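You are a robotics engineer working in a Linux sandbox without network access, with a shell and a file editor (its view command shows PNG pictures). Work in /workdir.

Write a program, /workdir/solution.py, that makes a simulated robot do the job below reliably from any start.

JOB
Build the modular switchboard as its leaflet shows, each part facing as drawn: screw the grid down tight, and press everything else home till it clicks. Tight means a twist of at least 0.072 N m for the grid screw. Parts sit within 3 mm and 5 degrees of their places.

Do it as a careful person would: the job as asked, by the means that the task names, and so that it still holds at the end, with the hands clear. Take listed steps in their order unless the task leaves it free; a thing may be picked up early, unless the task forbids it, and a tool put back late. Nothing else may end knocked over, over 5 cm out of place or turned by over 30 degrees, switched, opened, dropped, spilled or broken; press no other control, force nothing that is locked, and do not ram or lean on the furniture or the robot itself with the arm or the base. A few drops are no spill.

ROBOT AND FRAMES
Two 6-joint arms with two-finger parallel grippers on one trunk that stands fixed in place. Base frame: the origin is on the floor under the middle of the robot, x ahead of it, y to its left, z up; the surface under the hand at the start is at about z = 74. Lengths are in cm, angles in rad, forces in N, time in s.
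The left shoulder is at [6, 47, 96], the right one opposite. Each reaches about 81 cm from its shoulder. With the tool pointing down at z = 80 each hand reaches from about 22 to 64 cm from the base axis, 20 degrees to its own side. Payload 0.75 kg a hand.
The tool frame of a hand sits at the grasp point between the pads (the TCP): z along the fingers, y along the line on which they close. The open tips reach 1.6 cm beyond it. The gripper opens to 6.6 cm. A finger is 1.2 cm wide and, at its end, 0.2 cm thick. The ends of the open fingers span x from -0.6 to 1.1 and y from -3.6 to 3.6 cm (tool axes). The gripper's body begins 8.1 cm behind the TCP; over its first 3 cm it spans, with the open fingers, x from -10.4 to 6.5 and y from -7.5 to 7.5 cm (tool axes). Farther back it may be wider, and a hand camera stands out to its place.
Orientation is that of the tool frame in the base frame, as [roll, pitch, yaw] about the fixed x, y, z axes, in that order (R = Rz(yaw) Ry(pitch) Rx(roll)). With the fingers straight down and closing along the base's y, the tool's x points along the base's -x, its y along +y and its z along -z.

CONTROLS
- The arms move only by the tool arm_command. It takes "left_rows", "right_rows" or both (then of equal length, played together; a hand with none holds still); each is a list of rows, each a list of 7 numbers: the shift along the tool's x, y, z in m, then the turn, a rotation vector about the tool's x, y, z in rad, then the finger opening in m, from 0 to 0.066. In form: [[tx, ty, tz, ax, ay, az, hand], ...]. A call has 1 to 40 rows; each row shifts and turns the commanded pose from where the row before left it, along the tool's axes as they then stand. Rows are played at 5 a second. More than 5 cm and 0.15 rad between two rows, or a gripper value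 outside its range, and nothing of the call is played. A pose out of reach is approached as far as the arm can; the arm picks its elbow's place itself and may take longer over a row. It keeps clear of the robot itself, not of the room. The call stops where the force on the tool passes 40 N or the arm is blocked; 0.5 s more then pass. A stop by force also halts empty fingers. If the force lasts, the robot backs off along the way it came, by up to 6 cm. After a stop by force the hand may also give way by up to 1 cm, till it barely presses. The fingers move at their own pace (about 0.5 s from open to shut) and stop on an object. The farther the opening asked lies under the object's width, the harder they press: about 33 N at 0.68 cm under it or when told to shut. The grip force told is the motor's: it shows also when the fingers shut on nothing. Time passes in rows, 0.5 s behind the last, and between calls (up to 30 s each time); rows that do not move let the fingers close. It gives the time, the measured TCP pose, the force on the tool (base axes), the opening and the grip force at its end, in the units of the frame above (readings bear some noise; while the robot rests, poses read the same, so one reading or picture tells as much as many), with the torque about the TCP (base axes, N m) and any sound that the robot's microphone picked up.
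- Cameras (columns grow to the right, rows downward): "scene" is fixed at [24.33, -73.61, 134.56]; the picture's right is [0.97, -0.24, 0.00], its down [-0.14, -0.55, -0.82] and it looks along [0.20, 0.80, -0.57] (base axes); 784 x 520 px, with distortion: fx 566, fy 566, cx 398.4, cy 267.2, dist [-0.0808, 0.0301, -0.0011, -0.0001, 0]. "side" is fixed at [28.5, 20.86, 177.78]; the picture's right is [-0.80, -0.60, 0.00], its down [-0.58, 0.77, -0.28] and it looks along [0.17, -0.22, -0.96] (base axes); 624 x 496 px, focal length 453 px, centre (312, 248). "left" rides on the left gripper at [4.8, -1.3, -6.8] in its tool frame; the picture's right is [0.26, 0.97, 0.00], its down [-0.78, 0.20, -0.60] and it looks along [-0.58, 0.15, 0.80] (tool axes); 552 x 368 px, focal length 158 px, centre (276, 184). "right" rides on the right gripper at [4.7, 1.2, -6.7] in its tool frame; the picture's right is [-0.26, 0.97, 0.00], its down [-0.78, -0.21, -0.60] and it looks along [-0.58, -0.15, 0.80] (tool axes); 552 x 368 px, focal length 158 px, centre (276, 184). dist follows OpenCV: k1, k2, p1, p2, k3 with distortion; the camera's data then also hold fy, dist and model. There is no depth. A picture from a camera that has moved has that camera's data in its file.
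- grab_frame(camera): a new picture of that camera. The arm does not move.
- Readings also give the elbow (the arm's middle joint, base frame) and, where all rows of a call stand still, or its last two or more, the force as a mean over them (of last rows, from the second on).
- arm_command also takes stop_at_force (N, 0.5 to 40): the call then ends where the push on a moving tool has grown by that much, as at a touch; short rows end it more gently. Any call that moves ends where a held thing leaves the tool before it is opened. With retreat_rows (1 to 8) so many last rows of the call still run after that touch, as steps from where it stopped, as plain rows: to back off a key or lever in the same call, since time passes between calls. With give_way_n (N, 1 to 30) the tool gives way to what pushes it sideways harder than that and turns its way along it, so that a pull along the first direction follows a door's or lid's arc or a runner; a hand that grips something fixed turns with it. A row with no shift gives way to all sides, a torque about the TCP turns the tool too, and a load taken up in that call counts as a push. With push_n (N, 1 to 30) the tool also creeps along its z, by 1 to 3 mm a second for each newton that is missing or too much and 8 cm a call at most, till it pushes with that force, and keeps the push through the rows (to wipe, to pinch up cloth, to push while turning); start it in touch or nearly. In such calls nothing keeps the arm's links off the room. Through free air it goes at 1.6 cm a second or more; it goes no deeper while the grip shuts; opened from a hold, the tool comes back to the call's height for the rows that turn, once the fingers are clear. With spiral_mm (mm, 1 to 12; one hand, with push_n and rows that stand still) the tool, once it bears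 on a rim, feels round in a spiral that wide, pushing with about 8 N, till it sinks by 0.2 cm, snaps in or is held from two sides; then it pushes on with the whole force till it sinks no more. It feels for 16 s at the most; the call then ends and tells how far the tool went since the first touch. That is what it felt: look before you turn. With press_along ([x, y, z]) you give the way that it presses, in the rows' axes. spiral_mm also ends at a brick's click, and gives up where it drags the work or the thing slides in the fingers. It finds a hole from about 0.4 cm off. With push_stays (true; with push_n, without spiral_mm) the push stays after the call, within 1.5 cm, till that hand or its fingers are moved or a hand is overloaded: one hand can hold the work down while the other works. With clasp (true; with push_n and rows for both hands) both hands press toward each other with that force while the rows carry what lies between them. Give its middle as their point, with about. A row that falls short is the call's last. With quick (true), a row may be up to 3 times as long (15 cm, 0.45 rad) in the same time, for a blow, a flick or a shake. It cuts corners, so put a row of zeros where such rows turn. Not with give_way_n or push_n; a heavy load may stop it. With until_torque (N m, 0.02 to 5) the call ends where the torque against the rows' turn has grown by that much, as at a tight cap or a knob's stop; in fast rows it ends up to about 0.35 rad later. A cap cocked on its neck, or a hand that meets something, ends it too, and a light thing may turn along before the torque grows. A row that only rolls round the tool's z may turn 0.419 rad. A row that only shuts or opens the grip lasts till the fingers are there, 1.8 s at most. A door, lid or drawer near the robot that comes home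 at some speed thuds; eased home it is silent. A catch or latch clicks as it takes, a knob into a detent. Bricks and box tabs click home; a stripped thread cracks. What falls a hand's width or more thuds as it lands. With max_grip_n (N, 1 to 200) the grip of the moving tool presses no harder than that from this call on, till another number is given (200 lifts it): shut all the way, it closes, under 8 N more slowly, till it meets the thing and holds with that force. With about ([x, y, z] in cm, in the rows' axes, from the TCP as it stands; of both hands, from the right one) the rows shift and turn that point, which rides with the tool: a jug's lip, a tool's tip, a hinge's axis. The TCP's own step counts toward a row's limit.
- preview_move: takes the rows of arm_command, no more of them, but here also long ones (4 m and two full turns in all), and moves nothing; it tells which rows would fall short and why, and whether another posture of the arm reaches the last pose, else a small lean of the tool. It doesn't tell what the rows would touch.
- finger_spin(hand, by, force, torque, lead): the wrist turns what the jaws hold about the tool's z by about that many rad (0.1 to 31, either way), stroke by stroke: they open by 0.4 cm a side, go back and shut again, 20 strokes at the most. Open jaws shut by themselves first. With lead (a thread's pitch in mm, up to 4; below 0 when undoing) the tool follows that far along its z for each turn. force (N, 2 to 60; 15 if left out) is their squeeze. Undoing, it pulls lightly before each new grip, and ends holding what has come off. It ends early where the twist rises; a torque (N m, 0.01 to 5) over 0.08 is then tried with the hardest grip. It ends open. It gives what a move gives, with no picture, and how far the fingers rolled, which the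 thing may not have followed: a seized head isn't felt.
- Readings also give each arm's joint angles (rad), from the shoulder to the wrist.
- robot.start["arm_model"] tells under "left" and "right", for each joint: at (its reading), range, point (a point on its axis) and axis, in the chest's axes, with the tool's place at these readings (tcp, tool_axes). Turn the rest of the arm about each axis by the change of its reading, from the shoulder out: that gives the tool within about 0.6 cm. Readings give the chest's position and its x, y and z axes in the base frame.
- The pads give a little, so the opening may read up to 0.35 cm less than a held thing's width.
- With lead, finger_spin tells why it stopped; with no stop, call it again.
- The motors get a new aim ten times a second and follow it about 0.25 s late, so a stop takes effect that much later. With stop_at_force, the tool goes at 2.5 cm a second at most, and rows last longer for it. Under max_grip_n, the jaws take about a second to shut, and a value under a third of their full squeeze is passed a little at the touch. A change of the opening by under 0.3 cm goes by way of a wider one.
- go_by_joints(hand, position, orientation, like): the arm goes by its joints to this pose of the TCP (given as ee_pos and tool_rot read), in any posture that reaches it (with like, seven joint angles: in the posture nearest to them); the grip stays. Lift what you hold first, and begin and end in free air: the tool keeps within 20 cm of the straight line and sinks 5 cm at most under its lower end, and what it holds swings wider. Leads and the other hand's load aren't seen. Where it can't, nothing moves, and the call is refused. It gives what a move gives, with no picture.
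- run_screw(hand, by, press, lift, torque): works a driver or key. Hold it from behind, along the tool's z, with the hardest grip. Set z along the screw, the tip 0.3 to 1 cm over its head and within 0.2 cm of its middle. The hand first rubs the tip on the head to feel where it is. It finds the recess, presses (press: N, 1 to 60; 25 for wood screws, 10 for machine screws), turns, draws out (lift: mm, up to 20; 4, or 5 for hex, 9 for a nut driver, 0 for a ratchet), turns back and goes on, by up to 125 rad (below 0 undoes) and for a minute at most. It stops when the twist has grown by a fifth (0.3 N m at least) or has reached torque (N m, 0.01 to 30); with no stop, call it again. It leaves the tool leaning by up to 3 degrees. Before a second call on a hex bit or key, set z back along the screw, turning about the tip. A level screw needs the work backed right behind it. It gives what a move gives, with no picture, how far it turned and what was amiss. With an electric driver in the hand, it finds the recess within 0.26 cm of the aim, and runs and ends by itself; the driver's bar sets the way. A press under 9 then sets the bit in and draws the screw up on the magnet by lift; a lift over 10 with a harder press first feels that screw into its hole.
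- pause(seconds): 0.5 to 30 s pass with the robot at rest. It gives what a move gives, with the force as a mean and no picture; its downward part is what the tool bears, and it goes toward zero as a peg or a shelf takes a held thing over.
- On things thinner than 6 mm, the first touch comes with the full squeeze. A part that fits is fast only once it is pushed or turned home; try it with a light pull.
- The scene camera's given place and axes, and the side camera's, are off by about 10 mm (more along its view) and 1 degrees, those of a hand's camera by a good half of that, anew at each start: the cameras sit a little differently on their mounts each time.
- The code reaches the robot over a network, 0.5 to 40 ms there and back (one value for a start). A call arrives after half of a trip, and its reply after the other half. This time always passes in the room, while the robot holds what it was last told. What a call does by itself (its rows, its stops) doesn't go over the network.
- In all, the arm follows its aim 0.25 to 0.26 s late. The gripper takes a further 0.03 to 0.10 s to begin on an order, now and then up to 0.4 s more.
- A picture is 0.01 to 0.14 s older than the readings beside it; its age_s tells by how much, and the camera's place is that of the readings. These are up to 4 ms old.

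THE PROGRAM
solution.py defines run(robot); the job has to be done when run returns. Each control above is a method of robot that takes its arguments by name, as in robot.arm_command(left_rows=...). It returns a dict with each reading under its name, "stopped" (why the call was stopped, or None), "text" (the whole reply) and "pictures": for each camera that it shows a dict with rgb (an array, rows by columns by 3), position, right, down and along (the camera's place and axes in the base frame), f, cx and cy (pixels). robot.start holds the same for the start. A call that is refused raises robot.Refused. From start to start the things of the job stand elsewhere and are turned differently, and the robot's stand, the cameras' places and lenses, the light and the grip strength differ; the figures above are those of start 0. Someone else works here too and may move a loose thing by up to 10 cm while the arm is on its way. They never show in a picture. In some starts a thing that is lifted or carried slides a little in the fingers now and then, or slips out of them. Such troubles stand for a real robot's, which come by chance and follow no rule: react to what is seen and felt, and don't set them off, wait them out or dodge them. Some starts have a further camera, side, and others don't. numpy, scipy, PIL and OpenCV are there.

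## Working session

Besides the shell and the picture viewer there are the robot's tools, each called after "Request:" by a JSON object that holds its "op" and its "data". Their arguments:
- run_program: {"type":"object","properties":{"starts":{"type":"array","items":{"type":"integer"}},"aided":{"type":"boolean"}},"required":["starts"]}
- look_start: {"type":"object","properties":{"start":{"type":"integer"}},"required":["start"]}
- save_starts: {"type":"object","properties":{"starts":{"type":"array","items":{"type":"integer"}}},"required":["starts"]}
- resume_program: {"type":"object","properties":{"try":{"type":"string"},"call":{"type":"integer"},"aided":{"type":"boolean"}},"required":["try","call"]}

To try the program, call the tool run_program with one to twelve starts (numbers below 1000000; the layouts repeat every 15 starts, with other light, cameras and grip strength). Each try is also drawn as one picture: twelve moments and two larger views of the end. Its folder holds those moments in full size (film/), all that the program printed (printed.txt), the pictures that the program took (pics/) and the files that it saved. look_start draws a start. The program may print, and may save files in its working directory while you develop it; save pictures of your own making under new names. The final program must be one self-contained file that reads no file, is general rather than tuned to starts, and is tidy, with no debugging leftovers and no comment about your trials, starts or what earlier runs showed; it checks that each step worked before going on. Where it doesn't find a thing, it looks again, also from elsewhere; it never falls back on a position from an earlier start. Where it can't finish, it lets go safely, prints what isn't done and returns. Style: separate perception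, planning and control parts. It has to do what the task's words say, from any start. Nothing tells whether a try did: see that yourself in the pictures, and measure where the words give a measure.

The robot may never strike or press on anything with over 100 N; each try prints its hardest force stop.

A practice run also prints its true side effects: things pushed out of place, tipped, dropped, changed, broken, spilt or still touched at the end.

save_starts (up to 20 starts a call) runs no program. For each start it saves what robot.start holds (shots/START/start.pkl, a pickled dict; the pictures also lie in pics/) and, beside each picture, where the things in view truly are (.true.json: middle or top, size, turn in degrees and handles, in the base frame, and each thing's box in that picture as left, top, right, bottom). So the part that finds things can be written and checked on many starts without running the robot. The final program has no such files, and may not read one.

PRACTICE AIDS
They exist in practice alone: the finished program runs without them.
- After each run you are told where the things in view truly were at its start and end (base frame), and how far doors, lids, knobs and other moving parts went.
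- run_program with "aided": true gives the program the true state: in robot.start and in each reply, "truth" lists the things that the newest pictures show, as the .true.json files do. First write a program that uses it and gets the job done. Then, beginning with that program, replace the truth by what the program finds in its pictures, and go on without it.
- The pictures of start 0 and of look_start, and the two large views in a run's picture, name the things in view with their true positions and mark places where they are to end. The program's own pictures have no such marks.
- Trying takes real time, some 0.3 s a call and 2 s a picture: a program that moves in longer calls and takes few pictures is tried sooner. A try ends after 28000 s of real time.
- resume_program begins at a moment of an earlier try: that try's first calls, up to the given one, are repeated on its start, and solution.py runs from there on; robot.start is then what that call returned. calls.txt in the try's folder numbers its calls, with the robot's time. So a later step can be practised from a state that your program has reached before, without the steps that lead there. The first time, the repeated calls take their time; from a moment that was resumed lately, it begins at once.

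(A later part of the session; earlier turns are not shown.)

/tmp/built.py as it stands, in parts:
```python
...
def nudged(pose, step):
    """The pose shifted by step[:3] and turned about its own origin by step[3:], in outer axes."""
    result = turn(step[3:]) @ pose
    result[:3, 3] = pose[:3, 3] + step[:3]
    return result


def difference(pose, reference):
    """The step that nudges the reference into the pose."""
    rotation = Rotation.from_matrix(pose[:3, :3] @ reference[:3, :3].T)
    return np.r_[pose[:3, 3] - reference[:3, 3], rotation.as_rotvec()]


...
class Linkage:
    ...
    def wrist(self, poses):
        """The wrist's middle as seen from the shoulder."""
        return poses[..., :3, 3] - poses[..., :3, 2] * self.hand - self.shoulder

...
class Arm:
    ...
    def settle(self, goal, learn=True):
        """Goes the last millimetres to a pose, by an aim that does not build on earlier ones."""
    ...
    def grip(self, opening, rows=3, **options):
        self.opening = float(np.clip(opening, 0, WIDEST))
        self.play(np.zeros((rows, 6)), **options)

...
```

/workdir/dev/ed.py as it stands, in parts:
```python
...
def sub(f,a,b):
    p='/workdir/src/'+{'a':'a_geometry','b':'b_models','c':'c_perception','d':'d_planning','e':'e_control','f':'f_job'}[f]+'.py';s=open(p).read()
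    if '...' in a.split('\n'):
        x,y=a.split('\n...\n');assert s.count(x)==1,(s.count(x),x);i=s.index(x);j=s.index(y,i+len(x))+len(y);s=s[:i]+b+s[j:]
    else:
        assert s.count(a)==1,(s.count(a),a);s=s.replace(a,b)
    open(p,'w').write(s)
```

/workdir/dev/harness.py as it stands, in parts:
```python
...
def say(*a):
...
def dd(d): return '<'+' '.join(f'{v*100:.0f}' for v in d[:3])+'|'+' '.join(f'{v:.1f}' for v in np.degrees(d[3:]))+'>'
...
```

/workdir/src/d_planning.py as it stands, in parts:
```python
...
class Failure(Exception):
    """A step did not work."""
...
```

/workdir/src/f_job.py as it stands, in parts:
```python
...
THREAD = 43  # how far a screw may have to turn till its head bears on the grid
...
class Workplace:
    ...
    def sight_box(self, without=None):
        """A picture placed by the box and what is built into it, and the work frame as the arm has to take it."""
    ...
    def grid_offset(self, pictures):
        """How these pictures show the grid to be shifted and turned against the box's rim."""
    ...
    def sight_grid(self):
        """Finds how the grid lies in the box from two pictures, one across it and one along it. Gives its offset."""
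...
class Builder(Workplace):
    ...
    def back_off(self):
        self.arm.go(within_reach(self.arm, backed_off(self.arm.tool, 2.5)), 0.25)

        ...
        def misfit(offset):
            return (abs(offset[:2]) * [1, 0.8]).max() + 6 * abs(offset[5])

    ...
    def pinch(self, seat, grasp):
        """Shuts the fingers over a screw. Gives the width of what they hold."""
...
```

```bash
cd /workdir && sed -n 330,599p src/c_perception.py
```

```text
def colour_miss(pictures, part, others):
    """How badly the colours of the part's patches match the pictures, from 0 to 1."""
    spots = np.array(part.kind.patches)
    points, normals = apply(part.pose, spots[:, :3]), spots[:, 3:6] @ part.pose[:3, :3].T
    upright = 1 - np.maximum(normals[:, 2:], 0)
    expected, tolerance = spots[:, 6:9] - upright * [0.9, 0, 0], spots[:, 9:] + upright * [0.3, 0.1, 0.02]
    misses, weights = np.zeros(len(spots)), np.zeros(len(spots))
    for picture in pictures:
        sight = picture.eye - points
        weight = picture.shows(points) * np.maximum((unit(sight) * normals).sum(1) - 0.3, 0) * (20 / length(sight)) ** 3
        weight *= ~picture.blocked(points + 0.05 * normals, [part, *others])
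        errors = picture.tones(points) - picture.mat_tone - expected
        hand_shadow = np.interp(length(sight).mean(), [9, 18], [0.9, 0.1])
        errors[:, 0] -= np.clip(weight @ errors[:, 0] / (weight.sum() + 1e-9), -hand_shadow, 0.1)
        squares = ((errors / tolerance) ** 2).sum(1)
        misses, weights = misses + weight * squares / (squares + 4), weights + weight
    counts = np.minimum(weights, 0.5 * weights.max()) * (1 - 0.7 * upright[:, 0])
    return float(counts @ (misses / (weights + 1e-9)) / counts.sum()) if counts.any() else 1.0


def rocker_evidence(pictures, part, others):
    """The log odds that a rocker's raised end, whose walls lie in shade, is where its pose has it."""
    evidence = 0.0
    for picture in pictures:
        side = np.sign(apply(inverse(part.pose), picture.eye)[1])
        xs = np.r_[np.linspace(1.0, 1.75, 6), -np.linspace(1.0, 1.75, 6)]
        wall, top = (apply(part.pose, lattice(xs, [side * y], [z])) for y, z in ((0.9, 3.65), (0.45, 3.77)))
        foot, head, along = picture.project(apply(part.pose, [(1.4, 0, 3.5), (1.4, 0, 3.8), (0, 0, 3.5)]))
        width = abs(np.linalg.det([head - foot, unit(along - foot)]))
        if width > 0.7 and picture.shows(wall).all() and not picture.blocked(wall, others, 0.1).any():
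            shade = (picture.tones(top) - picture.tones(wall))[:, 0] @ np.sign(xs) / 6
            evidence += np.clip(50 * (width - 0.4) * shade, -12, 12)
    return evidence


def arrow_evidence(pictures, part, others):
    """The log odds that the grid's yellow arrow points the way that its pose has it."""
    evidence = 0.0
    points = apply(part.pose, lattice([-0.42, 0.42], [-0.42, 0.42], [0.5]))
    for picture in pictures:
        if picture.shows(points).all() and not picture.blocked(points, others).any():
            evidence += np.clip(15 * picture.tones(points)[:, 1] @ [1, 1, -1, -1], -12, 12)
    return evidence


FACING_SIGNS = {ROCKER: rocker_evidence, GRID: arrow_evidence}
CELL = 0.125
SURE, LIKELY = 0.7, 0.42  # the marks from which on a part counts as seen: anywhere, and where it was before


def edge_field(pictures, low, high, height, things):
    """How edges run on a level plane where the pictures agree: complex numbers at twice their normals' angle."""
    rows, columns = np.ceil(np.subtract(high, low) / CELL / 4).astype(int)
    coarse = lattice(low[0] + CELL * (4 * np.arange(rows) + 1.5), low[1] + CELL * (4 * np.arange(columns) + 1.5), [height])
    plane = np.array([[0, CELL, low[0]], [CELL, 0, low[1]], [0, 0, height], [0, 0, 1]])
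    size = 4 * columns, 4 * rows
    total, weights = np.zeros(size[::-1], np.complex64), 0.02
    for picture in pictures:
        distance = length(coarse - picture.eye)
        weight = picture.shows(coarse) * (distance < 36) * (picture.eye[2] - height) / distance * (15 / distance) ** 2
        weight[weight > 0] *= ~picture.blocked(coarse[weight > 0], things)
        if weight.max() > 0:
            lens = np.array([[picture.focal, 0, picture.middle[0]], [0, picture.focal, picture.middle[1]], Z])
            flat = cv2.warpPerspective(picture.rgb, lens @ inverse(picture.camera)[:3] @ plane, size,
                                       flags=cv2.WARP_INVERSE_MAP | cv2.INTER_LINEAR, borderMode=cv2.BORDER_REPLICATE)
            slopes = cv2.Scharr(flat, -1, 0, 1, scale=1 / 32) + 1j * cv2.Scharr(flat, -1, 1, 0, scale=1 / 32)
            squares = np.einsum("ijk,ijk->ij", slopes, slopes)
            weight = cv2.resize(np.maximum(weight, 0).reshape(rows, columns).astype(np.float32), size)
            total += squares * (weight / (abs(squares) + 60))
            weights += weight
    return total / weights


def top_outline(shape, pose):
    """The main edges of a shape as seen from above: their height, and points and directions as complex numbers."""
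    eye = apply(inverse(pose), 6 * shape.radius * Z)
    points, ways = [], []
    for start, end in shape.outline(eye):
        way = pose[:3, :3] @ (end - start)
        count = int(length(way[:2]) / 0.05)
        points += [start + (i + 0.5) / count * (end - start) for i in range(count)]
        ways += [unit(way[:2])] * count
    shown = ~shape.hides(eye, np.array(points))
    points, ways = apply(pose, points)[shown], np.array(ways)[shown]
    height = np.percentile(points[:, 2], 55, method="nearest")
    level = abs(points[:, 2] - height) < 0.3
    return round(height, 2), points[level, :2] @ [1, 1j], ways[level] @ [1, 1j]


def outline_matches(field, points, ways, sector, count):
    """The places (from the field's corner) and the yaws within the sector at which an outline lies best."""
    radius = abs(points).max()
    stride = 4 if radius > 8 else 1
    cell = stride * CELL
    field = field.reshape(len(field) // stride, stride, -1, stride).mean((1, 3))
    half = int(radius / cell) + 3
    yaws = np.linspace(0, sector, int(sector * radius / (2.5 * cell)) + 1, endpoint=False)
    best, best_yaw = np.full(field.shape, -1.0, np.float32), np.zeros(field.shape)
    for yaw in yaws:
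        spots, pattern = points * np.exp(1j * yaw) / cell, np.zeros((2 * half + 1,) * 2, np.complex64)
        np.add.at(pattern, tuple(np.round([spots.real, spots.imag]).astype(int) + half), -ways ** 2 * np.exp(2j * yaw))
        match = sum(cv2.filter2D(np.ascontiguousarray(of(field)), -1, np.ascontiguousarray(of(pattern)),
                                 borderType=cv2.BORDER_CONSTANT) for of in (np.real, np.imag)) / len(points)
        best, best_yaw = np.maximum(best, match), np.where(match > best, yaw, best_yaw)
    peaks = np.argwhere((best == cv2.dilate(best, np.ones((13, 13)))) & (best > 0.2 / stride ** 0.5))
    peaks = peaks[np.argsort(-best[tuple(peaks.T)])[:count]]
    return [(peak * cell + (cell - CELL) / 2, best_yaw[tuple(peak)]) for peak in peaks]


def nearest_pictures(pictures, thing, count):
    points = apply(thing.pose, thing.shape.surface())
    worth = np.array([p.shows(points).mean() / length(p.eye - points.mean(0)) ** 2 for p in pictures])
    return [pictures[i] for i in np.argsort(-worth)[:count] if worth[i] > max(0.25 * worth.max(), 3e-4)]


def examine(pictures, kind, pose, others, habit=0.0):
    """Fits a part of this kind near the pose and turns it the right way round. Gives it with a mark of about 1.

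    The habit is by how much another way round must look better than the given one.
    """
    pictures = nearest_pictures(pictures, Thing(kind.shape, pose), 6)
    turns = kind.turns(kind.outlines)[:kind.outlines // kind.symmetry]
    if min(colour_miss(pictures, Part(kind, pose @ t), others) for t in turns) > 0.66:
        return 0.0, None
    tilt = 0.01 if tilt_of(pose) < 0.05 else 0.1
    scale = pictures[0].focal / length(pictures[0].eye - pose[:3, 3])
    reaches = [reach for reach in (9, 6, 4) if reach < scale * (0.3 + 0.04 * kind.shape.radius)] + [3, 2]
    covariance = spread(0.3, 0.3, 0.03 + 2 * tilt, tilt, tilt, 0.1)
    fits = [locate(pictures, Thing(kind.shape, pose @ shift(z=along)), covariance, reaches, others)
            for along in ((0, 0.8, -0.8, 1.6) if kind is DRIVER else (0,))]
    pose = max(fits, key=lambda fit: fit.share).pose
    unhidden = sum(len(edge_points(picture, Thing(kind.shape, pose), [])[0]) for picture in pictures)
    marked = []
    for t in turns:
        fit = locate(pictures, Thing(kind.shape, pose @ t), covariance / 4, [2], others)
        part = Part(kind, fit.pose)
        part.evidence = FACING_SIGNS[kind](pictures, part, others) if kind in FACING_SIGNS else 0.0
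        marked.append((fit.found / max(fit.sought + 3, 0.75 * unhidden) + 0.25 - colour_miss(pictures, part, others), part))
    return max(marked, key=lambda entry: entry[0] + 0.1 * entry[1].evidence + habit * (entry is marked[0]))


def recognise(pictures, part, others):
    """Looks for a known part within a few millimetres of its pose. Gives a mark, and the part as it is seen."""
    best = 0.0, None
    for x, y in ((0, 0), (0, 0.5), (0, -0.5), (0.5, 0), (-0.5, 0)):
        mark, seen = examine(pictures, part.kind, shift(x, y) @ part.pose, others, habit=0.1)
        if mark > best[0] + 0.04:
            best = mark, seen
        if best[0] > 0.95:
            break
    return best


def overlap(part, others):
    core = apply(part.pose, (part.shape.surface() + part.shape.surface().mean(0)) / 2)
    return any(other.distance(core).min() < 0 or part.distance(apply(other.pose, other.shape.centres)).min() < 0
               for other in others)


def can_rest(part, things):
    """Whether something bears the part, and nothing else takes up its room."""
    footprint = apply(part.pose, part.shape.surface())
    footprint[:, 2] = footprint[:, 2].min()
    return min(thing.distance(footprint).min() for thing in things) < 0.3 and not overlap(part, things)


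def find_parts(pictures, kinds, areas, things, tipped=False):
    """Finds parts of these kinds, each at most as often as it is listed, that rest on the areas (low, high, z)."""
    found, fields = [], {}
    for _, group in itertools.groupby(sorted(kinds, key=lambda k: -k.shape.radius), lambda k: k.shape.radius > 2.5):
        wanted, marked, known = list(group), [], [*things, *found]
        for kind, area in itertools.product(dict.fromkeys(wanted), range(len(areas))):
            low, high, z = np.subtract(areas[area][0], 4), np.add(areas[area][1], 4), areas[area][2]
            lying = tipped or kind is DRIVER
            for rest, sector in [(rest, 2 * np.pi) for rest in lying_poses(kind)] if lying else [(shift(), 2 * np.pi / kind.outlines)]:
                height, points, ways = top_outline(kind.shape, rest)
                if (area, height) not in fields:
                    fields[area, height] = edge_field(pictures, low, high, z + height, known)
                count = int(np.clip(np.prod(high - low) / 60, 4, 14))
                for place, yaw in outline_matches(fields[area, height], points, ways, sector, count):
                    pose = shift(*low + place, z) @ turn(yaw * Z) @ rest
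                    if (place > 3).all() and (place < high - low - 3).all():
                        marked.append(examine(pictures, kind, pose, known))
        for mark, part in sorted(marked, key=lambda entry: -entry[0]):
            if mark > 0.4: part.mark = mark  #dbg
            if mark > SURE and part.kind in wanted and can_rest(part, [*things, *found]):
                wanted.remove(part.kind)
                found.append(part)
    return found


def locate_held(picture, shape, holds):
    """Fits the pose, in the tool's frame, of the part between the fingers.

    It is near one of the given holds, unless it has slid or swung. Gives the fit and the hold to expect from now on.
    """
    tool, tiny = picture.tool, shape.high[0] < 0.5
    axes = np.kron(np.eye(2), tool[:3, :3]) @ lever(holds[0][:3, 3] - PAD)

    def fitted(hold, play, reaches):
        covariance = axes @ spread(play, 0.04, play, 0.07 if tiny else 0.02, 0.3 * play, 0.02) @ axes.T
        fit = locate([picture], Thing(shape, tool @ hold), covariance, reaches)
        return replace(fit, pose=inverse(tool) @ fit.pose)

    def moved(xs, zs, pitches):
        return [fitted(shift(*PAD + [x, 0, z]) @ turn(pitch * Y) @ shift(*-PAD) @ hold, 0.16, reaches)
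                for x, z, pitch in lattice(xs, zs, pitches)]

    def merit(fit):
        odds = 0.25 * abs(difference(fit.pose, hold)[4]) - (fit is still) * (0.08 if tiny else 0.025)
        return fit.contrast / max(fit.sought, still.sought, 1) - odds

    reaches = (6, 4, 3, 2) if shape.radius > 3 else (3, 2)
    sways = [shift(*PAD) @ turn(angle * X) @ shift(*-PAD) for angle in ((0, -0.1, 0.1) if tiny else (0,))]
    still, hold = max(((fitted(sway @ hold, 0.08, reaches), hold) for hold in holds for sway in sways),
                      key=lambda pair: pair[0].score)
    best = max([still, *moved(np.linspace(-0.6, 0.6, 5), [0, 0.3] if tiny else [-0.3, 0, 0.3, 0.6], [0])], key=merit)
    if best.share < (0.55 if tiny else 0.85):
        best = max([best, *moved([-0.4, 0, 0.4], [0, 0.4], np.array([-2, -1, 1, 2]) * min(0.2, 0.8 / shape.radius))], key=merit)
    return best, (hold if best is still and shape.radius < 3 else best.pose)


def trace_blade(picture, background, pose, reach):
    """Where the screwdriver's blade shows against an earlier picture without it, within reach of its given pose.

    Gives its tip and a point on its shaft, both on the plane through the given axis that faces the camera.
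    """
    cell, axis = 0.03, pose[:3, 2]
    across = unit(np.cross(axis, picture.eye - pose[:3, 3]))
    lateral, axial = np.arange(-reach - 1, reach + 1, cell), np.arange(-reach - 1, 8, cell)
    points = pose[:3, 3] + axial[:, None, None] * axis + lateral[:, None] * across
    behind = picture.eye + unit(points - picture.eye) * length(pose[:3, 3] - picture.eye)
    shown = picture.shows(points) & background.shows(behind)
    change = np.log((picture.colours(picture.project(points)) + 15) / (background.colours(background.project(behind)) + 15))
    change = np.clip(length(change - np.median(change[shown], 0)) - 0.1, 0, 1.2) * shown
    ridge = cv2.filter2D(np.minimum(change, 0.4), -1, np.repeat([[-1, 0, 1, 1, 0, -1]], [7, 3, 7, 8, 3, 7], 1) / 14)
    rows, columns = np.flatnonzero(axial > 0.5)[::3], np.flatnonzero(abs(lateral) < reach)
    slopes = np.linspace(-0.06, 0.06, 25)[:, None] - lateral[columns] / HANDLE
    lines = np.clip(columns[:, None] + np.round(slopes[..., None] * axial / cell).astype(int), 5, len(lateral) - 6)
    scores = ridge[rows, lines[..., rows]].mean(-1)
    line = lines[np.unravel_index(scores.argmax(), scores.shape)]
    band = np.take_along_axis(change, np.clip(line[:, None] + np.arange(-20, 21), 0, len(lateral) - 1), 1)
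    heights, widths = np.meshgrid(np.arange(-25, 26) * cell, abs(np.arange(-15, 16)) * cell, indexing="ij")
    point = np.float32(widths < np.minimum(0.25, 0.07 + 0.5 * heights)) * (heights > 0)
    match = cv2.matchTemplate(np.float32(band), point, cv2.TM_CCOEFF_NORMED)[axial[25:-25] < reach]
    row, column = np.add(np.unravel_index(match.argmax(), match.shape), (25, -5))
    trace_blade.seen = change, match.max(), scores.max(), row, line  #dbg
    if match.max() < 0.6:
        return None
    return points[row, line[row] + column], points[-1, line[-1]]


def locate_driver(sights, pose, reach):
    """The screwdriver's pose from pictures with their backgrounds; None unless each of them shows its blade."""
    about_handle = lever(-HANDLE * pose[:3, 2])
    covariance = about_handle @ spread(0.4, 0.4, 0.4 * reach, 0.03 * reach, 0.03 * reach, 1e-3) @ about_handle.T
    stiffness, pull = np.linalg.inv(covariance), np.zeros(6)
    for picture, background in sights:
        seen = trace_blade(picture, background, pose, reach)
        if seen is None:
            return None
        for point, height in zip(seen, (0, 8)):
            ray, offset = point - picture.eye, height * pose[:3, 2]
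            across = unit(np.cross(pose[:3, 2], ray))
            for normal in (across / 0.06,) if height else (across / 0.02, unit(np.cross(across, ray)) / 0.04):
                slope = normal @ lever(offset)[:3]
                stiffness += np.outer(slope, slope)
                pull += slope * (normal @ (point - pose[:3, 3] - offset))
    return nudged(pose, np.linalg.solve(stiffness, pull))
```

```bash
cd /workdir && cat runs/059_start57/say.txt | cut -c1-200 | head -70; grep -n "def screws_truth" -A14 dev/harness.py
```

```text
[6] proud 0.0 [0.05 0.08 0. ]
[14] slack 0.78 [(20.0, 79.3)]
[22] proud 0.0 [-0.03 0.05 -0.03]
[30] slack 0.73 [(20.0, 79.3), (132.0, 79.3)]
[35] look left 0.69 113 128 <6 -4 4|-0.2 0.0 -0.1>
[38] look left 0.68 124 132 <6 -5 1|-0.3 0.1 -0.1>
[38] grid <-9 7 0|-0.0 0.0 0.1> 95 96 [0.01 0.02]
[44] grid <-9 6 1|0.0 0.0 0.0> 42 46 [0.01 0.07]
[46] grid <-8 4 1|0.0 0.0 0.0> 38 43 [0.01 0.09]
[48] grid <-8 5 1|0.0 0.0 0.0> 39 43 [0.01 0.1 ]
[50] grid <-8 6 1|0.0 0.0 0.1> 41 43 [0.01 0.08]
[52] grid <-7 6 1|0.0 0.0 0.1> 40 42 [0.01 0.08]
[54] grid <-7 4 1|0.0 0.0 0.1> 40 43 [0.01 0.09]
[56] grid <-6 5 1|0.0 0.0 0.1> 38 42 [0.01 0.09]
[58] grid <-6 4 1|0.0 0.0 0.1> 37 42 [0.01 0.09]
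[60] grid <-6 5 1|0.0 0.0 0.2> 38 42 [0.01 0.08]
[62] grid <-5 5 1|0.0 0.0 0.1> 38 42 [0.01 0.08]
[64] grid <-5 2 1|0.0 0.0 0.1> 35 42 [0.01 0.11]
[66] grid <-5 4 1|0.0 0.0 0.2> 37 42 [0.01 0.09]
[68] grid <-5 6 1|0.0 0.0 0.2> 40 42 [0.01 0.08]
[70] grid <-5 3 1|0.0 0.0 0.2> 36 42 [0.01 0.1 ]
[72] grid <-4 3 1|0.0 0.0 0.2> 36 42 [0.01 0.11]
[74] grid <-4 3 1|0.0 0.0 0.2> 36 42 [0.01 0.11]
[76] grid <-4 3 1|0.0 0.0 0.2> 38 42 [0.01 0.09]
[82] look left 0.72 127 137 <8 -4 1|-0.2 0.1 -0.1>
[85] look left 0.69 133 143 <7 -3 2|-0.3 -0.0 -0.0>
[85] grid <-4 5 0|-0.0 0.0 0.3> 101 102 [0.01 0.02]
[91] grid <-3 -0 1|0.0 -0.0 0.2> 34 45 [0.01 0.13]
[93] grid <-3 1 1|0.0 0.0 0.2> 33 42 [0.01 0.14]
[95] grid <-3 -1 1|-0.0 0.0 0.2> 33 42 [0.01 0.13]
[97] grid <-3 -1 1|-0.0 0.0 0.2> 32 42 [0.01 0.14]
[99] grid <-3 1 0|-0.0 0.0 0.2> 33 42 [0.01 0.12]
[101] grid <-3 -1 0|-0.0 0.0 0.2> 32 42 [0.01 0.18]
[103] grid <-3 -2 0|-0.0 0.0 0.2> 34 42 [0.01 0.16]
[105] grid <-3 -2 1|-0.0 0.0 0.2> 35 42 [0.01 0.17]
[107] grid <-4 -0 1|-0.0 0.0 0.2> 32 42 [0.01 0.15]
[109] grid <-4 -0 1|-0.0 0.0 0.2> 32 42 [0.01 0.14]
[111] grid <-4 -0 1|-0.0 0.0 0.2> 32 42 [0.01 0.15]
[113] grid <-4 1 1|-0.0 0.0 0.2> 33 42 [0.01 0.13]
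[115] grid <-4 1 1|-0.0 0.0 0.2> 33 42 [0.01 0.14]
[117] grid <-4 -0 1|0.0 0.0 0.2> 32 42 [0.01 0.15]
[119] grid <-3 -1 1|-0.0 0.0 0.2> 32 42 [0.01 0.15]
[121] grid <-3 -1 1|-0.0 0.0 0.2> 32 42 [0.01 0.15]
[123] grid <-3 -1 1|-0.0 0.0 0.2> 32 42 [0.01 0.16]
[129] look left 0.76 128 135 <2 -4 2|-0.2 0.2 0.0>
[132] look left 0.7 137 144 <3 -3 2|-0.3 0.1 0.0>
[132] grid <-3 4 1|-0.0 0.0 0.3> 100 102 [0.01 0.02]
[138] grid <-3 5 1|0.0 0.0 0.2> 39 46 [0.01 0.07]
[140] grid <-3 3 1|-0.0 0.0 0.2> 38 43 [0.01 0.09]
[142] grid <-3 4 1|0.0 0.0 0.2> 41 43 [0.01 0.07]
[144] grid <-3 4 0|0.0 0.0 0.2> 41 43 [0.01 0.07]
[146] grid <-3 4 0|0.0 0.0 0.2> 39 43 [0.01 0.08]
[148] grid <-3 4 1|0.0 0.0 0.2> 42 43 [0.01 0.07]
[150] grid <-2 4 1|0.0 0.0 0.2> 40 43 [0.01 0.08]
[152] grid <-2 4 1|0.0 0.0 0.2> 40 43 [0.01 0.08]
[154] grid <-2 4 1|0.0 0.0 0.2> 39 43 [0.01 0.09]
[156] grid <-2 4 1|0.0 0.0 0.2> 39 43 [0.01 0.08]
[158] grid <-2 3 0|0.0 0.0 0.2> 38 43 [0.01 0.09]
[160] grid <-2 3 0|0.0 0.0 0.2> 36 42 [0.01 0.1 ]
[162] grid <-2 3 1|0.0 0.0 0.2> 38 43 [0.01 0.1 ]
[164] grid <-2 3 1|0.0 0.0 0.2> 38 43 [0.01 0.09]
[166] grid <-2 3 0|0.0 0.0 0.2> 37 43 [0.01 0.1 ]
[171] look left 0.75 127 135 <5 -5 4|-0.2 0.2 0.0>
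[174] look left 0.71 134 143 <3 -1 2|-0.2 0.1 0.0>
[174] grid <-2 4 0|-0.0 0.0 0.3> 101 101 [0.01 0.02]
[180] grid <-2 1 1|0.0 -0.0 0.2> 33 45 [0.01 0.12]
[182] grid <-2 0 0|0.0 -0.0 0.2> 32 42 [0.01 0.15]
[184] grid <-2 0 0|-0.0 0.0 0.2> 33 42 [0.01 0.12]
[186] grid <-1 -3 1|-0.0 0.0 0.2> 35 42 [0.01 0.12]
[188] grid <-2 -3 1|-0.0 0.0 0.2> 40 42 [0.01 0.12]
65:def screws_truth(J,new=False):
66-    R=J.arms[0].robot
67-    if not R.truth or (new and not OPT.get('watch')): return ''
68-    if new: J.arm.picture();snap('obs',J,J.arms[0].tool@J.arms[0].load.pose)
69-    return [(t['yaw'],t['centre'][2]) for t in R.truth if t['name']=='grid screw' and t['centre'][2]>78]
70-def start_number(robot):
71-    for f in _glob.glob('/workdir/shots/*/pics/*scene.json'):
72-        if length(np.subtract(_json.load(open(f))['position'],robot.start['pictures']['scene']['position']))<.02: return int(f.split('/')[3])
73-def restored(robot):
74-    if robot.start['clock']>1:
75-        J=load_state('/workdir/runs/'+OPT['state'],robot);J.__class__=Job
76-        if 'keep_out' not in J.__dict__:
77-            J.keep_out=[];J.driver_home=shift(15.25,5.8)@DRIVER_LYING;J.loose.append(Part(DRIVER,J.driver_home));n=sum(s.done for s in J.seats);J.progress=n+1+3*(n>5)
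78-        J.__dict__.setdefault('dice',np.random.default_rng(0));J.sounds=collections.Counter()
79-        for a in J.arms: a.read(robot.start);a.sounds=J.sounds
```

```bash
cd /workdir && for r in 057_start57 057_start52 057_start59 057_start54; do echo == $r; grep -E "stroke|proud" runs/$r/say.txt | cut -c1-170 | awk '{a[NR]=$0} /proud/{for(i=NR-6;i<=NR;i++)print a[i]}' | head -16; done
```

```text
== 057_start57
[384] stroke [0.08 0.06 -0.02] 5.19 False w 0.78 5.0 0.1 [(7.0, 79.6)]
[392] stroke [0.05 0.03 0.03] 5.2 False w 0.81 8.1 0.03 [(70.0, 79.6)]
[400] stroke [-0. 0. 0.01] 5.19 False w 0.78 9.0 0.03 [(136.0, 79.5)]
[408] stroke [-0.02 -0.02 0.01] 5.19 False w 0.78 5.1 0.09 [(-156.0, 79.4)]
[416] stroke [0.01 0.08 -0.02] 5.2 False w 0.78 5.6 0.03 [(-94.0, 79.4)]
[424] stroke [-0.01 0.01 0.03] 5.19 False w 0.75 7.8 0.05 [(-32.0, 79.3)]
[435] proud 0.0 [0.14 -0.09 0.08]
[596] stroke [0.03 -0. 0.04] 5.19 False w 0.78 3.5 0.04 [(-31.0, 79.3), (68.0, 79.5)]
[604] stroke [-0.03 -0.02 -0.01] 5.2 False w 0.78 6.7 0.01 [(-31.0, 79.3), (132.0, 79.4)]
[612] stroke [-0.06 0.01 -0.03] 5.19 False w 0.78 6.3 0.0 [(-31.0, 79.3), (-166.0, 79.4)]
[620] stroke [-0.02 -0.06 0.01] 5.2 False w 0.78 4.6 -0.03 [(-31.0, 79.3), (-104.0, 79.3)]
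[628] stroke [-0. 0.1 0. ] 5.19 False w 0.0 -0.2 -0.01 [(-31.0, 79.3), (146.0, 79.3)]
[636] stroke [0.03 0.05 0.05] 3.13 True w 0.7 -0.3 -0.17 [(-31.0, 79.3), (131.0, 79.3)]
[644] proud 0.0 [0.01 -0.02 0.02]
== 057_start52
[320] stroke [-0.06 -0.05 0. ] 5.18 False w 0.8 8.2 0.1 [(167.0, 79.5)]
[328] stroke [-0.07 -0.06 0.01] 5.17 False w 0.78 6.8 0.11 [(-129.0, 79.4)]
[339] stroke [-0.06 0.01 -0.03] 5.19 False w 0.78 7.2 0.11 [(-64.0, 79.4)]
[347] stroke [-0.07 0.04 0.02] 5.18 False w 0.78 8.1 0.12 [(-1.0, 79.3)]
[355] stroke [-0.04 -0.05 -0.01] 5.19 False w 0.74 6.7 0.07 [(-114.0, 79.3)]
[363] stroke [0. -0. -0.01] 5.16 True w 0.0 1.0 -0.02 [(-110.0, 79.3)]
[371] proud 0.0 [-0.01 0.05 0. ]
[450] stroke [0.01 -0.02 -0. ] 5.19 False w 0.78 5.1 -0.01 [(-126.0, 79.6)]
[458] stroke [0.01 0.01 -0. ] 5.2 False w 0.78 5.3 -0.02 [(-64.0, 79.5)]
[466] stroke [-0.05 -0.03 0.03] 5.2 False w 0.8 3.7 0.02 [(-1.0, 79.4)]
[474] stroke [-0.05 -0.01 0.05] 5.19 False w 0.78 9.0 0.02 [(63.0, 79.4)]
[482] stroke [-0.02 0.03 -0.02] 5.18 False w 0.78 5.2 0.08 [(126.0, 79.3)]
[490] stroke [-0.03 -0.01 0.02] 4.03 True w 0.8 -0.1 -0.11 [(-11.0, 79.3)]
[498] proud 0.0 [-0.02 0.01 -0. ]
== 057_start59
[308] stroke [-0.02 -0.03 0.02] 5.19 False w 0.8 2.7 0.04 [(69.0, 79.6)]
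[317] stroke [0.03 0.01 0.05] 5.2 False w 0.8 5.3 -0.04 [(131.0, 79.5)]
[326] stroke [-0.01 -0. 0.02] 5.19 False w 0.78 0.3 0.01 [(-166.0, 79.6)]
[336] stroke [-0.07 -0. 0.01] 5.19 False w 0.8 0.3 0.03 [(-101.0, 79.5)]
[344] stroke [-0.05 -0.01 -0.01] 5.19 False w 0.74 7.7 0.02 [(-37.0, 79.3)]
[352] stroke [-0.03 -0.06 -0.01] 4.23 True w 0.0 -0.2 -0.03 [(-139.0, 79.3)]
[360] proud 0.0 [-0.03 0. -0.01]
[437] stroke [-0. -0.07 -0.02] 5.18 False w 0.8 5.3 0.08 [(-10.0, 79.6), (-138.0, 79.3)]
[445] stroke [-0. 0.08 0.01] 5.18 False w 0.8 5.8 0.09 [(57.0, 79.5), (-138.0, 79.3)]
[453] stroke [-0.09 0.05 -0.02] 5.19 False w 0.8 9.8 -0.01 [(122.0, 79.4), (-138.0, 79.3)]
[463] stroke [-0.03 0.01 -0.04] 5.19 False w 0.78 -0.4 -0.01 [(-176.0, 79.4), (-138.0, 79.3)]
[471] stroke [0.03 0.04 0.04] 5.19 False w 0.8 8.7 0.04 [(-114.0, 79.3), (-138.0, 79.3)]
[479] stroke [-0.05 0.03 -0.02] 5.18 True w 0.0 1.4 0.04 [(118.0, 79.3), (-138.0, 79.3)]
[491] proud 0.0 [-0.08 -0.01 -0.02]
== 057_start54
[327] stroke [0.05 0.02 0.04] 5.2 False w 0.77 -0.5 -0.02 [(-68.0, 79.6)]
[335] stroke [0.02 -0.04 0.03] 5.19 False w 0.78 2.7 0.01 [(-5.0, 79.4)]
[343] stroke [0.05 -0.04 0. ] 5.19 False w 0.78 8.4 0.01 [(58.0, 79.4)]
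[351] stroke [-0. 0. 0.03] 5.19 False w 0.74 8.9 0.04 [(120.0, 79.3)]
[360] stroke [0.04 -0.06 0.02] 0 True w 0.0 0.6 0.02 [(123.0, 79.3)]
[371] stroke [-0.05 -0.04 0. ] 3.53 True w 0.0 0.6 0.04 [(42.0, 79.3)]
[381] proud 0.0 [-0.03 0.03 -0.03]
[452] stroke [0.01 -0.03 0.03] 5.19 False w 0.78 5.1 0.01 [(-17.0, 79.5), (42.0, 79.3)]
[460] stroke [0.01 -0.04 0.04] 5.19 False w 0.78 8.0 0.03 [(45.0, 79.4), (42.0, 79.3)]
[468] stroke [-0.03 0.03 -0.02] 5.18 False w 0.77 7.8 0.04 [(108.0, 79.4), (42.0, 79.3)]
[477] stroke [0.03 0.07 -0.02] 5.19 False w 0.78 0.7 0.07 [(171.0, 79.4), (42.0, 79.3)]
[485] stroke [-0. 0.02 0.06] 5.18 False w 0.74 4.3 0.12 [(64.0, 79.3), (42.0, 79.3)]
[493] stroke [0.02 -0.05 0.05] 3.0 True w 0.58 0.2 -0.38 [(65.0, 79.3), (41.0, 79.3)]
[501] proud 0.0 [0.05 0.01 0.01]
```

```bash
cd /workdir && cat > /tmp/a.py <<'EOF'
from dev.ed import sub
sub('f','''    def pinch(self, seat, grasp):
        """Shuts the fingers over a screw. Gives the width of what they hold."""''','''    def pinch(self, seat, grasp, force=200):
        """Shuts the fingers over a screw. Gives the width of what they hold."""''')
sub('f','''        arm.grip(0)
        return arm.width
''','''        arm.grip(0, max_grip_n=force)
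        return arm.width
''')
sub('f','''        """Turns a screw with the fingers by one stroke of the wrist. Tells whether they have met its head."""
        arm, angle = self.arm, 0
        met = 0.45 < self.pinch(seat, grasp) < 1.05
''','''        """Turns a screw by one stroke of the wrist, the last ones with a light grip. Tells whether it was met."""
        arm, angle = self.arm, 0
        met = 0.45 < self.pinch(seat, grasp, 200 if seat.turned < THREAD / 2 else 9) < 1.05
''')
sub('f','''            bias = self.grid_offset([self.sight_box()[0]]) - offset
            ...
        raise Failure("the grid does not get into the middle of the box")
''','''            bias, start = self.grid_offset([self.sight_box()[0]]) - offset, arm.tool
            arm.grip(carry.width - 0.4)
            for attempt in range(8):
                rest = self.grid_offset([self.sight_box()[0]]) - bias
                rest[1] = offset[1] + difference(arm.tool, start)[1]  # the box's ends hardly show from here
                if misfit(rest) < 0.015 + 0.003 * attempt:
                    break
                goal = nudged(goal, difference(arm.tool, goal) * [1, 1, 0, 0, 0, 1] - rest)
                arm.settle(goal, learn=False)
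                say('nudge', dd(rest), dd(difference(arm.tool, start)), arm.force)  #dbg
            arm.grip(carry.opening)
            self.back_off()
        self.sight_grid()
''')
EOF
python3 - < /tmp/a.py; grep -n SEAT runs/057_start57/say.txt | head -8; cat dev/build.py; sed -n 1,64p dev/harness.py | cut -c1-220;  sed -n 80,120p dev/harness.py | cut -c1-220
```

```text
1:[0] SEAT 0 find the parts call 0 t 0.0
61:[135] SEAT 1 fit the blue neutral bar call 134 t 183.8
80:[181] SEAT 2 fit the green earth bar call 180 t 267.4
102:[230] SEAT 3 fit the module grid call 229 t 346.6
115:[255] SEAT 4 fit the grid screw call 254 t 373.3
150:[437] SEAT 5 fit the grid screw call 437 t 598.6
199:[646] SEAT 6 tighten a grid screw call 646 t 940.4
256:[789] SEAT 7 tighten a grid screw call 789 t 1143.4
import sys,glob,re
def build(extra=None,final=False):
    parts=[open(f).read().rstrip('\n')+'\n' for f in sorted(glob.glob('/workdir/src/[a-z]_*.py'))]
    s='\n\n'.join(parts)
    if final: s=''.join(l.replace('  #final','') for l in s.splitlines(True) if '#dbg' not in l)
    else:
        s=''.join(l for l in s.splitlines(True) if '#final' not in l)
        s+='\n\n'+open('/workdir/dev/harness.py').read()
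        for e in extra or []: s+='\n\n'+(f'OPT.update({e})' if '=' in e else open(e).read())
    return s
if __name__=='__main__':
    a=sys.argv[1:]
    s=build(final=True) if a==['final'] else build(a)
    compile(s,'solution.py','exec');open('/workdir/solution.py','w').write(s);print(len(s.splitlines()),'lines')
import pickle as _pk, time as _time, traceback as _tb, json as _json, glob as _glob, os as _os
np.set_printoptions(precision=2,suppress=True,linewidth=220)
_LOG=[];_SAY=[None];OPT={}
def say(*a):
    if a and isinstance(a[0],str) and a[0]=='FAILURE':
        OPT['fails']=OPT.get('fails',99)-1
        if OPT['fails']<0: say('LAST FAILURE',a[1]);raise SystemError('too many failures')
    a=[round(float(x),2) if isinstance(x,(float,np.floating)) else x for x in a]
    s=' '.join(' '.join(map(str,a)).replace('[ ','[').split())
    if _SAY[0] is None: print(f'[{len(_LOG)}]',s)
    elif _SAY[0]:
        with open(_SAY[0],'a') as f: print(f'[{len(_LOG)}]',s,file=f)
def pp(T): return 'None' if T is None else f'{T[:3,3]} y{np.degrees(yaw_of(T)):.1f} t{np.degrees(tilt_of(T)):.1f}'
def dd(d): return '<'+' '.join(f'{v*100:.0f}' for v in d[:3])+'|'+' '.join(f'{v:.1f}' for v in np.degrees(d[3:]))+'>'
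def report(arm,tag,goal=None):
    r=arm.reply
    extra=[l.replace('; the commanded pose is now the measured one','')[:130] for l in r['text'].split('\n') if not l.startswith(('left_','right_','chest','clock','truth','stops so')) and 'joints allow' not in l]
    if _SAY[0] and 'torque grew' not in str(extra): say(tag,'w',arm.width,*extra)
class Recorder:
    def __init__(s,robot): s.robot=robot;s.start=robot.start;s.Refused=robot.Refused;s.f=open('log.pkl','wb');_pk.dump(('start',{},dict(robot.start)),s.f);s.truth=robot.start.get('truth');s.last=robot.start;s.moved=0
    def __getattr__(s,name):
        def call(**kw):
            try: r=getattr(s.robot,name)(**kw)
            except s.robot.Refused as e:
                _LOG.append(name);_pk.dump((name,kw,str(e)),s.f);say('REFUSED',name,str(e)[:150]);raise
            q=dict(r)
            if q.get('pictures'): q['pictures']={k:dict(v,rgb=cv2.imencode('.png',np.asarray(v['rgb'],np.uint8))[1]) for k,v in q['pictures'].items()}
            if r.get('truth'): s.truth=r['truth']
            _LOG.append(name);_pk.dump((name,kw,q),s.f);s.f.flush()
            if name!='grab_frame': s.last=r;s.moved=len(_LOG)
            if s.last['clock']>OPT.get('clock',1e9): raise SystemError('time is up')
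            return r
        return call
class _P(_pk.Pickler):
    def persistent_id(s,o):
        if isinstance(o,Recorder): return 'robot'
        if isinstance(o,(Kind,Shape)):
            for k,v in globals().items():
                if v is o: return k
                if isinstance(v,Kind) and v.shape is o: return k+'.shape'
        if isinstance(o,type) and globals().get(o.__name__) is o and o is not Rotation: return o.__name__
    def reducer_override(s,o):
        if type(o) in (Job,Builder,Arm,Linkage,Calibration,Thing,Part,Seat,Fit,Picture): return (object.__new__,(type(o),),o.__dict__)
        return NotImplemented
class _Q(_P):
    def persistent_id(s,o):
        if isinstance(o,(Fit,Picture)) or any(o is x for x in s.drop): return 'none'
        return _P.persistent_id(s,o)
def snap(tag,J,x=None):
    if not _SAY[0] and 'snapfile' not in OPT: return
    import io;b=io.BytesIO();q=_Q(b);q.drop=[a.calibration.views for a in J.arms]+[a.reply for a in J.arms];q.dump((J,x))
    with open(OPT.get('snapfile','snaps.pkl'),'ab') as f: _pk.dump((J.arms[0].robot.__dict__.get('i',len(_LOG)),tag,b.getvalue()),f)
Linkage.posture=1
def load_state(f,robot):
    u=_pk.Unpickler(open(f,'rb'));u.persistent_load=lambda k:robot if k=='robot' else eval(k);return u.load()
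def checkpoint(J):
    i=J.progress
    if 'n' not in OPT: OPT['n']=start_number(J.arms[0].robot) if isinstance(OPT.get('skip'),dict) else None
    sk=OPT.get('skip',())
    if i in (sk.get(OPT['n'],()) if isinstance(sk,dict) else sk): return False
    say('SEAT',i,J.steps()[i][0],'call',J.arms[0].robot.moved,'t',J.arms[0].robot.last['clock'])
    with open(f'state{i}.pkl','wb') as f: _P(f).dump(J)
    if i>=OPT.get('until',99): raise SystemError('until')
    return True
        for s,t in zip(J.seats,leaflet()): s.entry,s.release,s.force,s.pose=t.entry,t.release,t.force,t.pose
        J.progress=OPT.get('progress',J.progress)
        return J
_run=globals().get('run')
def run(robot):
    _SAY[0]='say.txt';t=_time.time();c=_time.process_time();R=Recorder(robot)
    try: globals().get('experiment',_run)(R)
    except SystemError as e: say(e)
    except Exception: say(_tb.format_exc());print(_tb.format_exc()[-400:])
    say('END clock',R.last['clock'],'real',_time.time()-t,'cpu',_time.process_time()-c,'MB',__import__('resource').getrusage(0).ru_maxrss//1000)Traceback (most recent call last):
  File "<stdin>", line 17, in <module>
  File "/workdir/dev/ed.py", line 7, in sub
    assert s.count(a)==1,(s.count(a),a);s=s.replace(a,b)
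           ^^^^^^^^^^^^^
AssertionError: (0, '            bias = self.grid_offset([self.sight_box()[0]]) - offset\n            ...\n        raise Failure("the grid does not get into the middle of the box")\n')
```

```bash
cd /workdir && cat dev/ed.py; cat > /tmp/a.py <<'EOF'
from dev.ed import sub
sub('f','''            bias = self.grid_offset([self.sight_box()[0]]) - offset
...
        raise Failure("the grid does not get into the middle of the box")
''','''            bias, start = self.grid_offset([self.sight_box()[0]]) - offset, arm.tool
            arm.grip(carry.width - 0.4)
            for attempt in range(8):
                rest = self.grid_offset([self.sight_box()[0]]) - bias
                rest[1] = offset[1] + difference(arm.tool, start)[1]  # the box's ends hardly show from here
                if misfit(rest) < 0.015 + 0.003 * attempt:
                    break
                goal = nudged(goal, difference(arm.tool, goal) * [1, 1, 0, 0, 0, 1] - rest)
                arm.settle(goal, learn=False)
                say('nudge', dd(rest), dd(difference(arm.tool, start)), arm.force)  #dbg
            arm.grip(carry.opening)
            self.back_off()
        self.sight_grid()
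''')
EOF
python3 - < /tmp/a.py; python3 dev/build.py "state='057_start57/state4.pkl'" until=10 fails=8 clock=2500
```

```text
import re
def sub(f,a,b):
    p='/workdir/src/'+{'a':'a_geometry','b':'b_models','c':'c_perception','d':'d_planning','e':'e_control','f':'f_job'}[f]+'.py';s=open(p).read()
    if '...' in a.split('\n'):
        x,y=a.split('\n...\n');assert s.count(x)==1,(s.count(x),x);i=s.index(x);j=s.index(y,i+len(x))+len(y);s=s[:i]+b+s[j:]
    else:
        assert s.count(a)==1,(s.count(a),a);s=s.replace(a,b)
    open(p,'w').write(s)
2815 lines
```

Request:
{"op": "resume_program", "data": {"try": "057_start57", "call": 254, "aided": true}}

```text
start 57: the program ran to its end; ended at 991 s after 549 calls; force stops 0; side effects: none; picture: runs/060_start57/film.png
truly, at the start (base frame, cm): grey module grid middle [36.2, 39.0, 77.6], turned -90.0 degrees; blue neutral bar middle [52.2, -8.5, 75.9], turned -90.0 degrees; green earth bar middle [57.2, -8.5, 75.9], turned -90.0 degrees; grid screw middle [47.1, -9.9, 76.1], turned 86.0 degrees; grid screw middle [38.6, -28.3, 76.1], turned 46.0 degrees; amber indicator module middle [39.2, -22.6, 76.9], turned 93.0 degrees; white rocker switch middle [26.4, 5.7, 75.7], turned -9.0 degrees; white rocker switch middle [40.0, -17.4, 76.9], turned -90.0 degrees; white rocker switch middle [30.9, -22.8, 76.9], turned -63.0 degrees; fan regulator middle [48.5, -19.7, 77.4], turned -122.0 degrees; red power switch middle [32.5, -17.4, 76.9], turned -90.0 degrees; socket module middle [32.0, -10.4, 76.9], turned 53.0 degrees; cream blank module middle [28.6, -3.5, 76.9], turned 44.0 degrees; white rocker switch middle [40.2, -9.4, 76.9], turned -89.0 degrees; grey bell push middle [43.7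, -5.0, 76.9], turned 71.0 degrees; white cover plate middle [51.8, 39.0, 77.7], turned -90.0 degrees
truly, at the end (base frame, cm): grey module grid middle [40.1, 12.0, 79.5], turned -90.0 degrees; blue neutral bar middle [43.2, 12.1, 76.5], turned -90.0 degrees; green earth bar middle [37.2, 12.1, 76.5], turned -89.0 degrees; grid screw middle [40.1, 3.1, 79.3], turned 178.0 degrees; grid screw middle [39.9, 21.4, 80.1], turned -7.0 degrees; amber indicator module middle [39.2, -22.6, 76.9], turned 93.0 degrees; white rocker switch middle [26.4, 5.7, 75.7], turned -9.0 degrees; white rocker switch middle [40.0, -17.4, 76.9], turned -90.0 degrees; white rocker switch middle [30.9, -22.8, 76.9], turned -63.0 degrees; fan regulator middle [48.5, -19.7, 77.4], turned -122.0 degrees; red power switch middle [32.5, -17.4, 76.9], turned -90.0 degrees; socket module middle [32.0, -10.4, 76.9], turned 53.0 degrees; cream blank module middle [28.6, -3.5, 76.9], turned 44.0 degrees; white rocker switch middle [40.2, -9.4, 76.9], turned -89.0 degrees; grey bell push middle [43.7, -5.0, 76.9], turned 71.0 degrees; white cover plate middle [51.8, 39.0, 77.7], turned -90.0 degrees
Stopped because the fingers miss the screw's head. Not done: fit the grid screw, centre the grid, tighten a grid screw, tighten a grid screw, put the screwdriver back, fit the amber indicator, fit the white rocker switch, fit the white rocker switch, fit the white rocker switch, fit the fan regulator, fit the red power switch, fit the socket, fit the cream blank, fit the white rocker switch, fit the grey bell push, fit the cover plate, fit the regulator knob
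```

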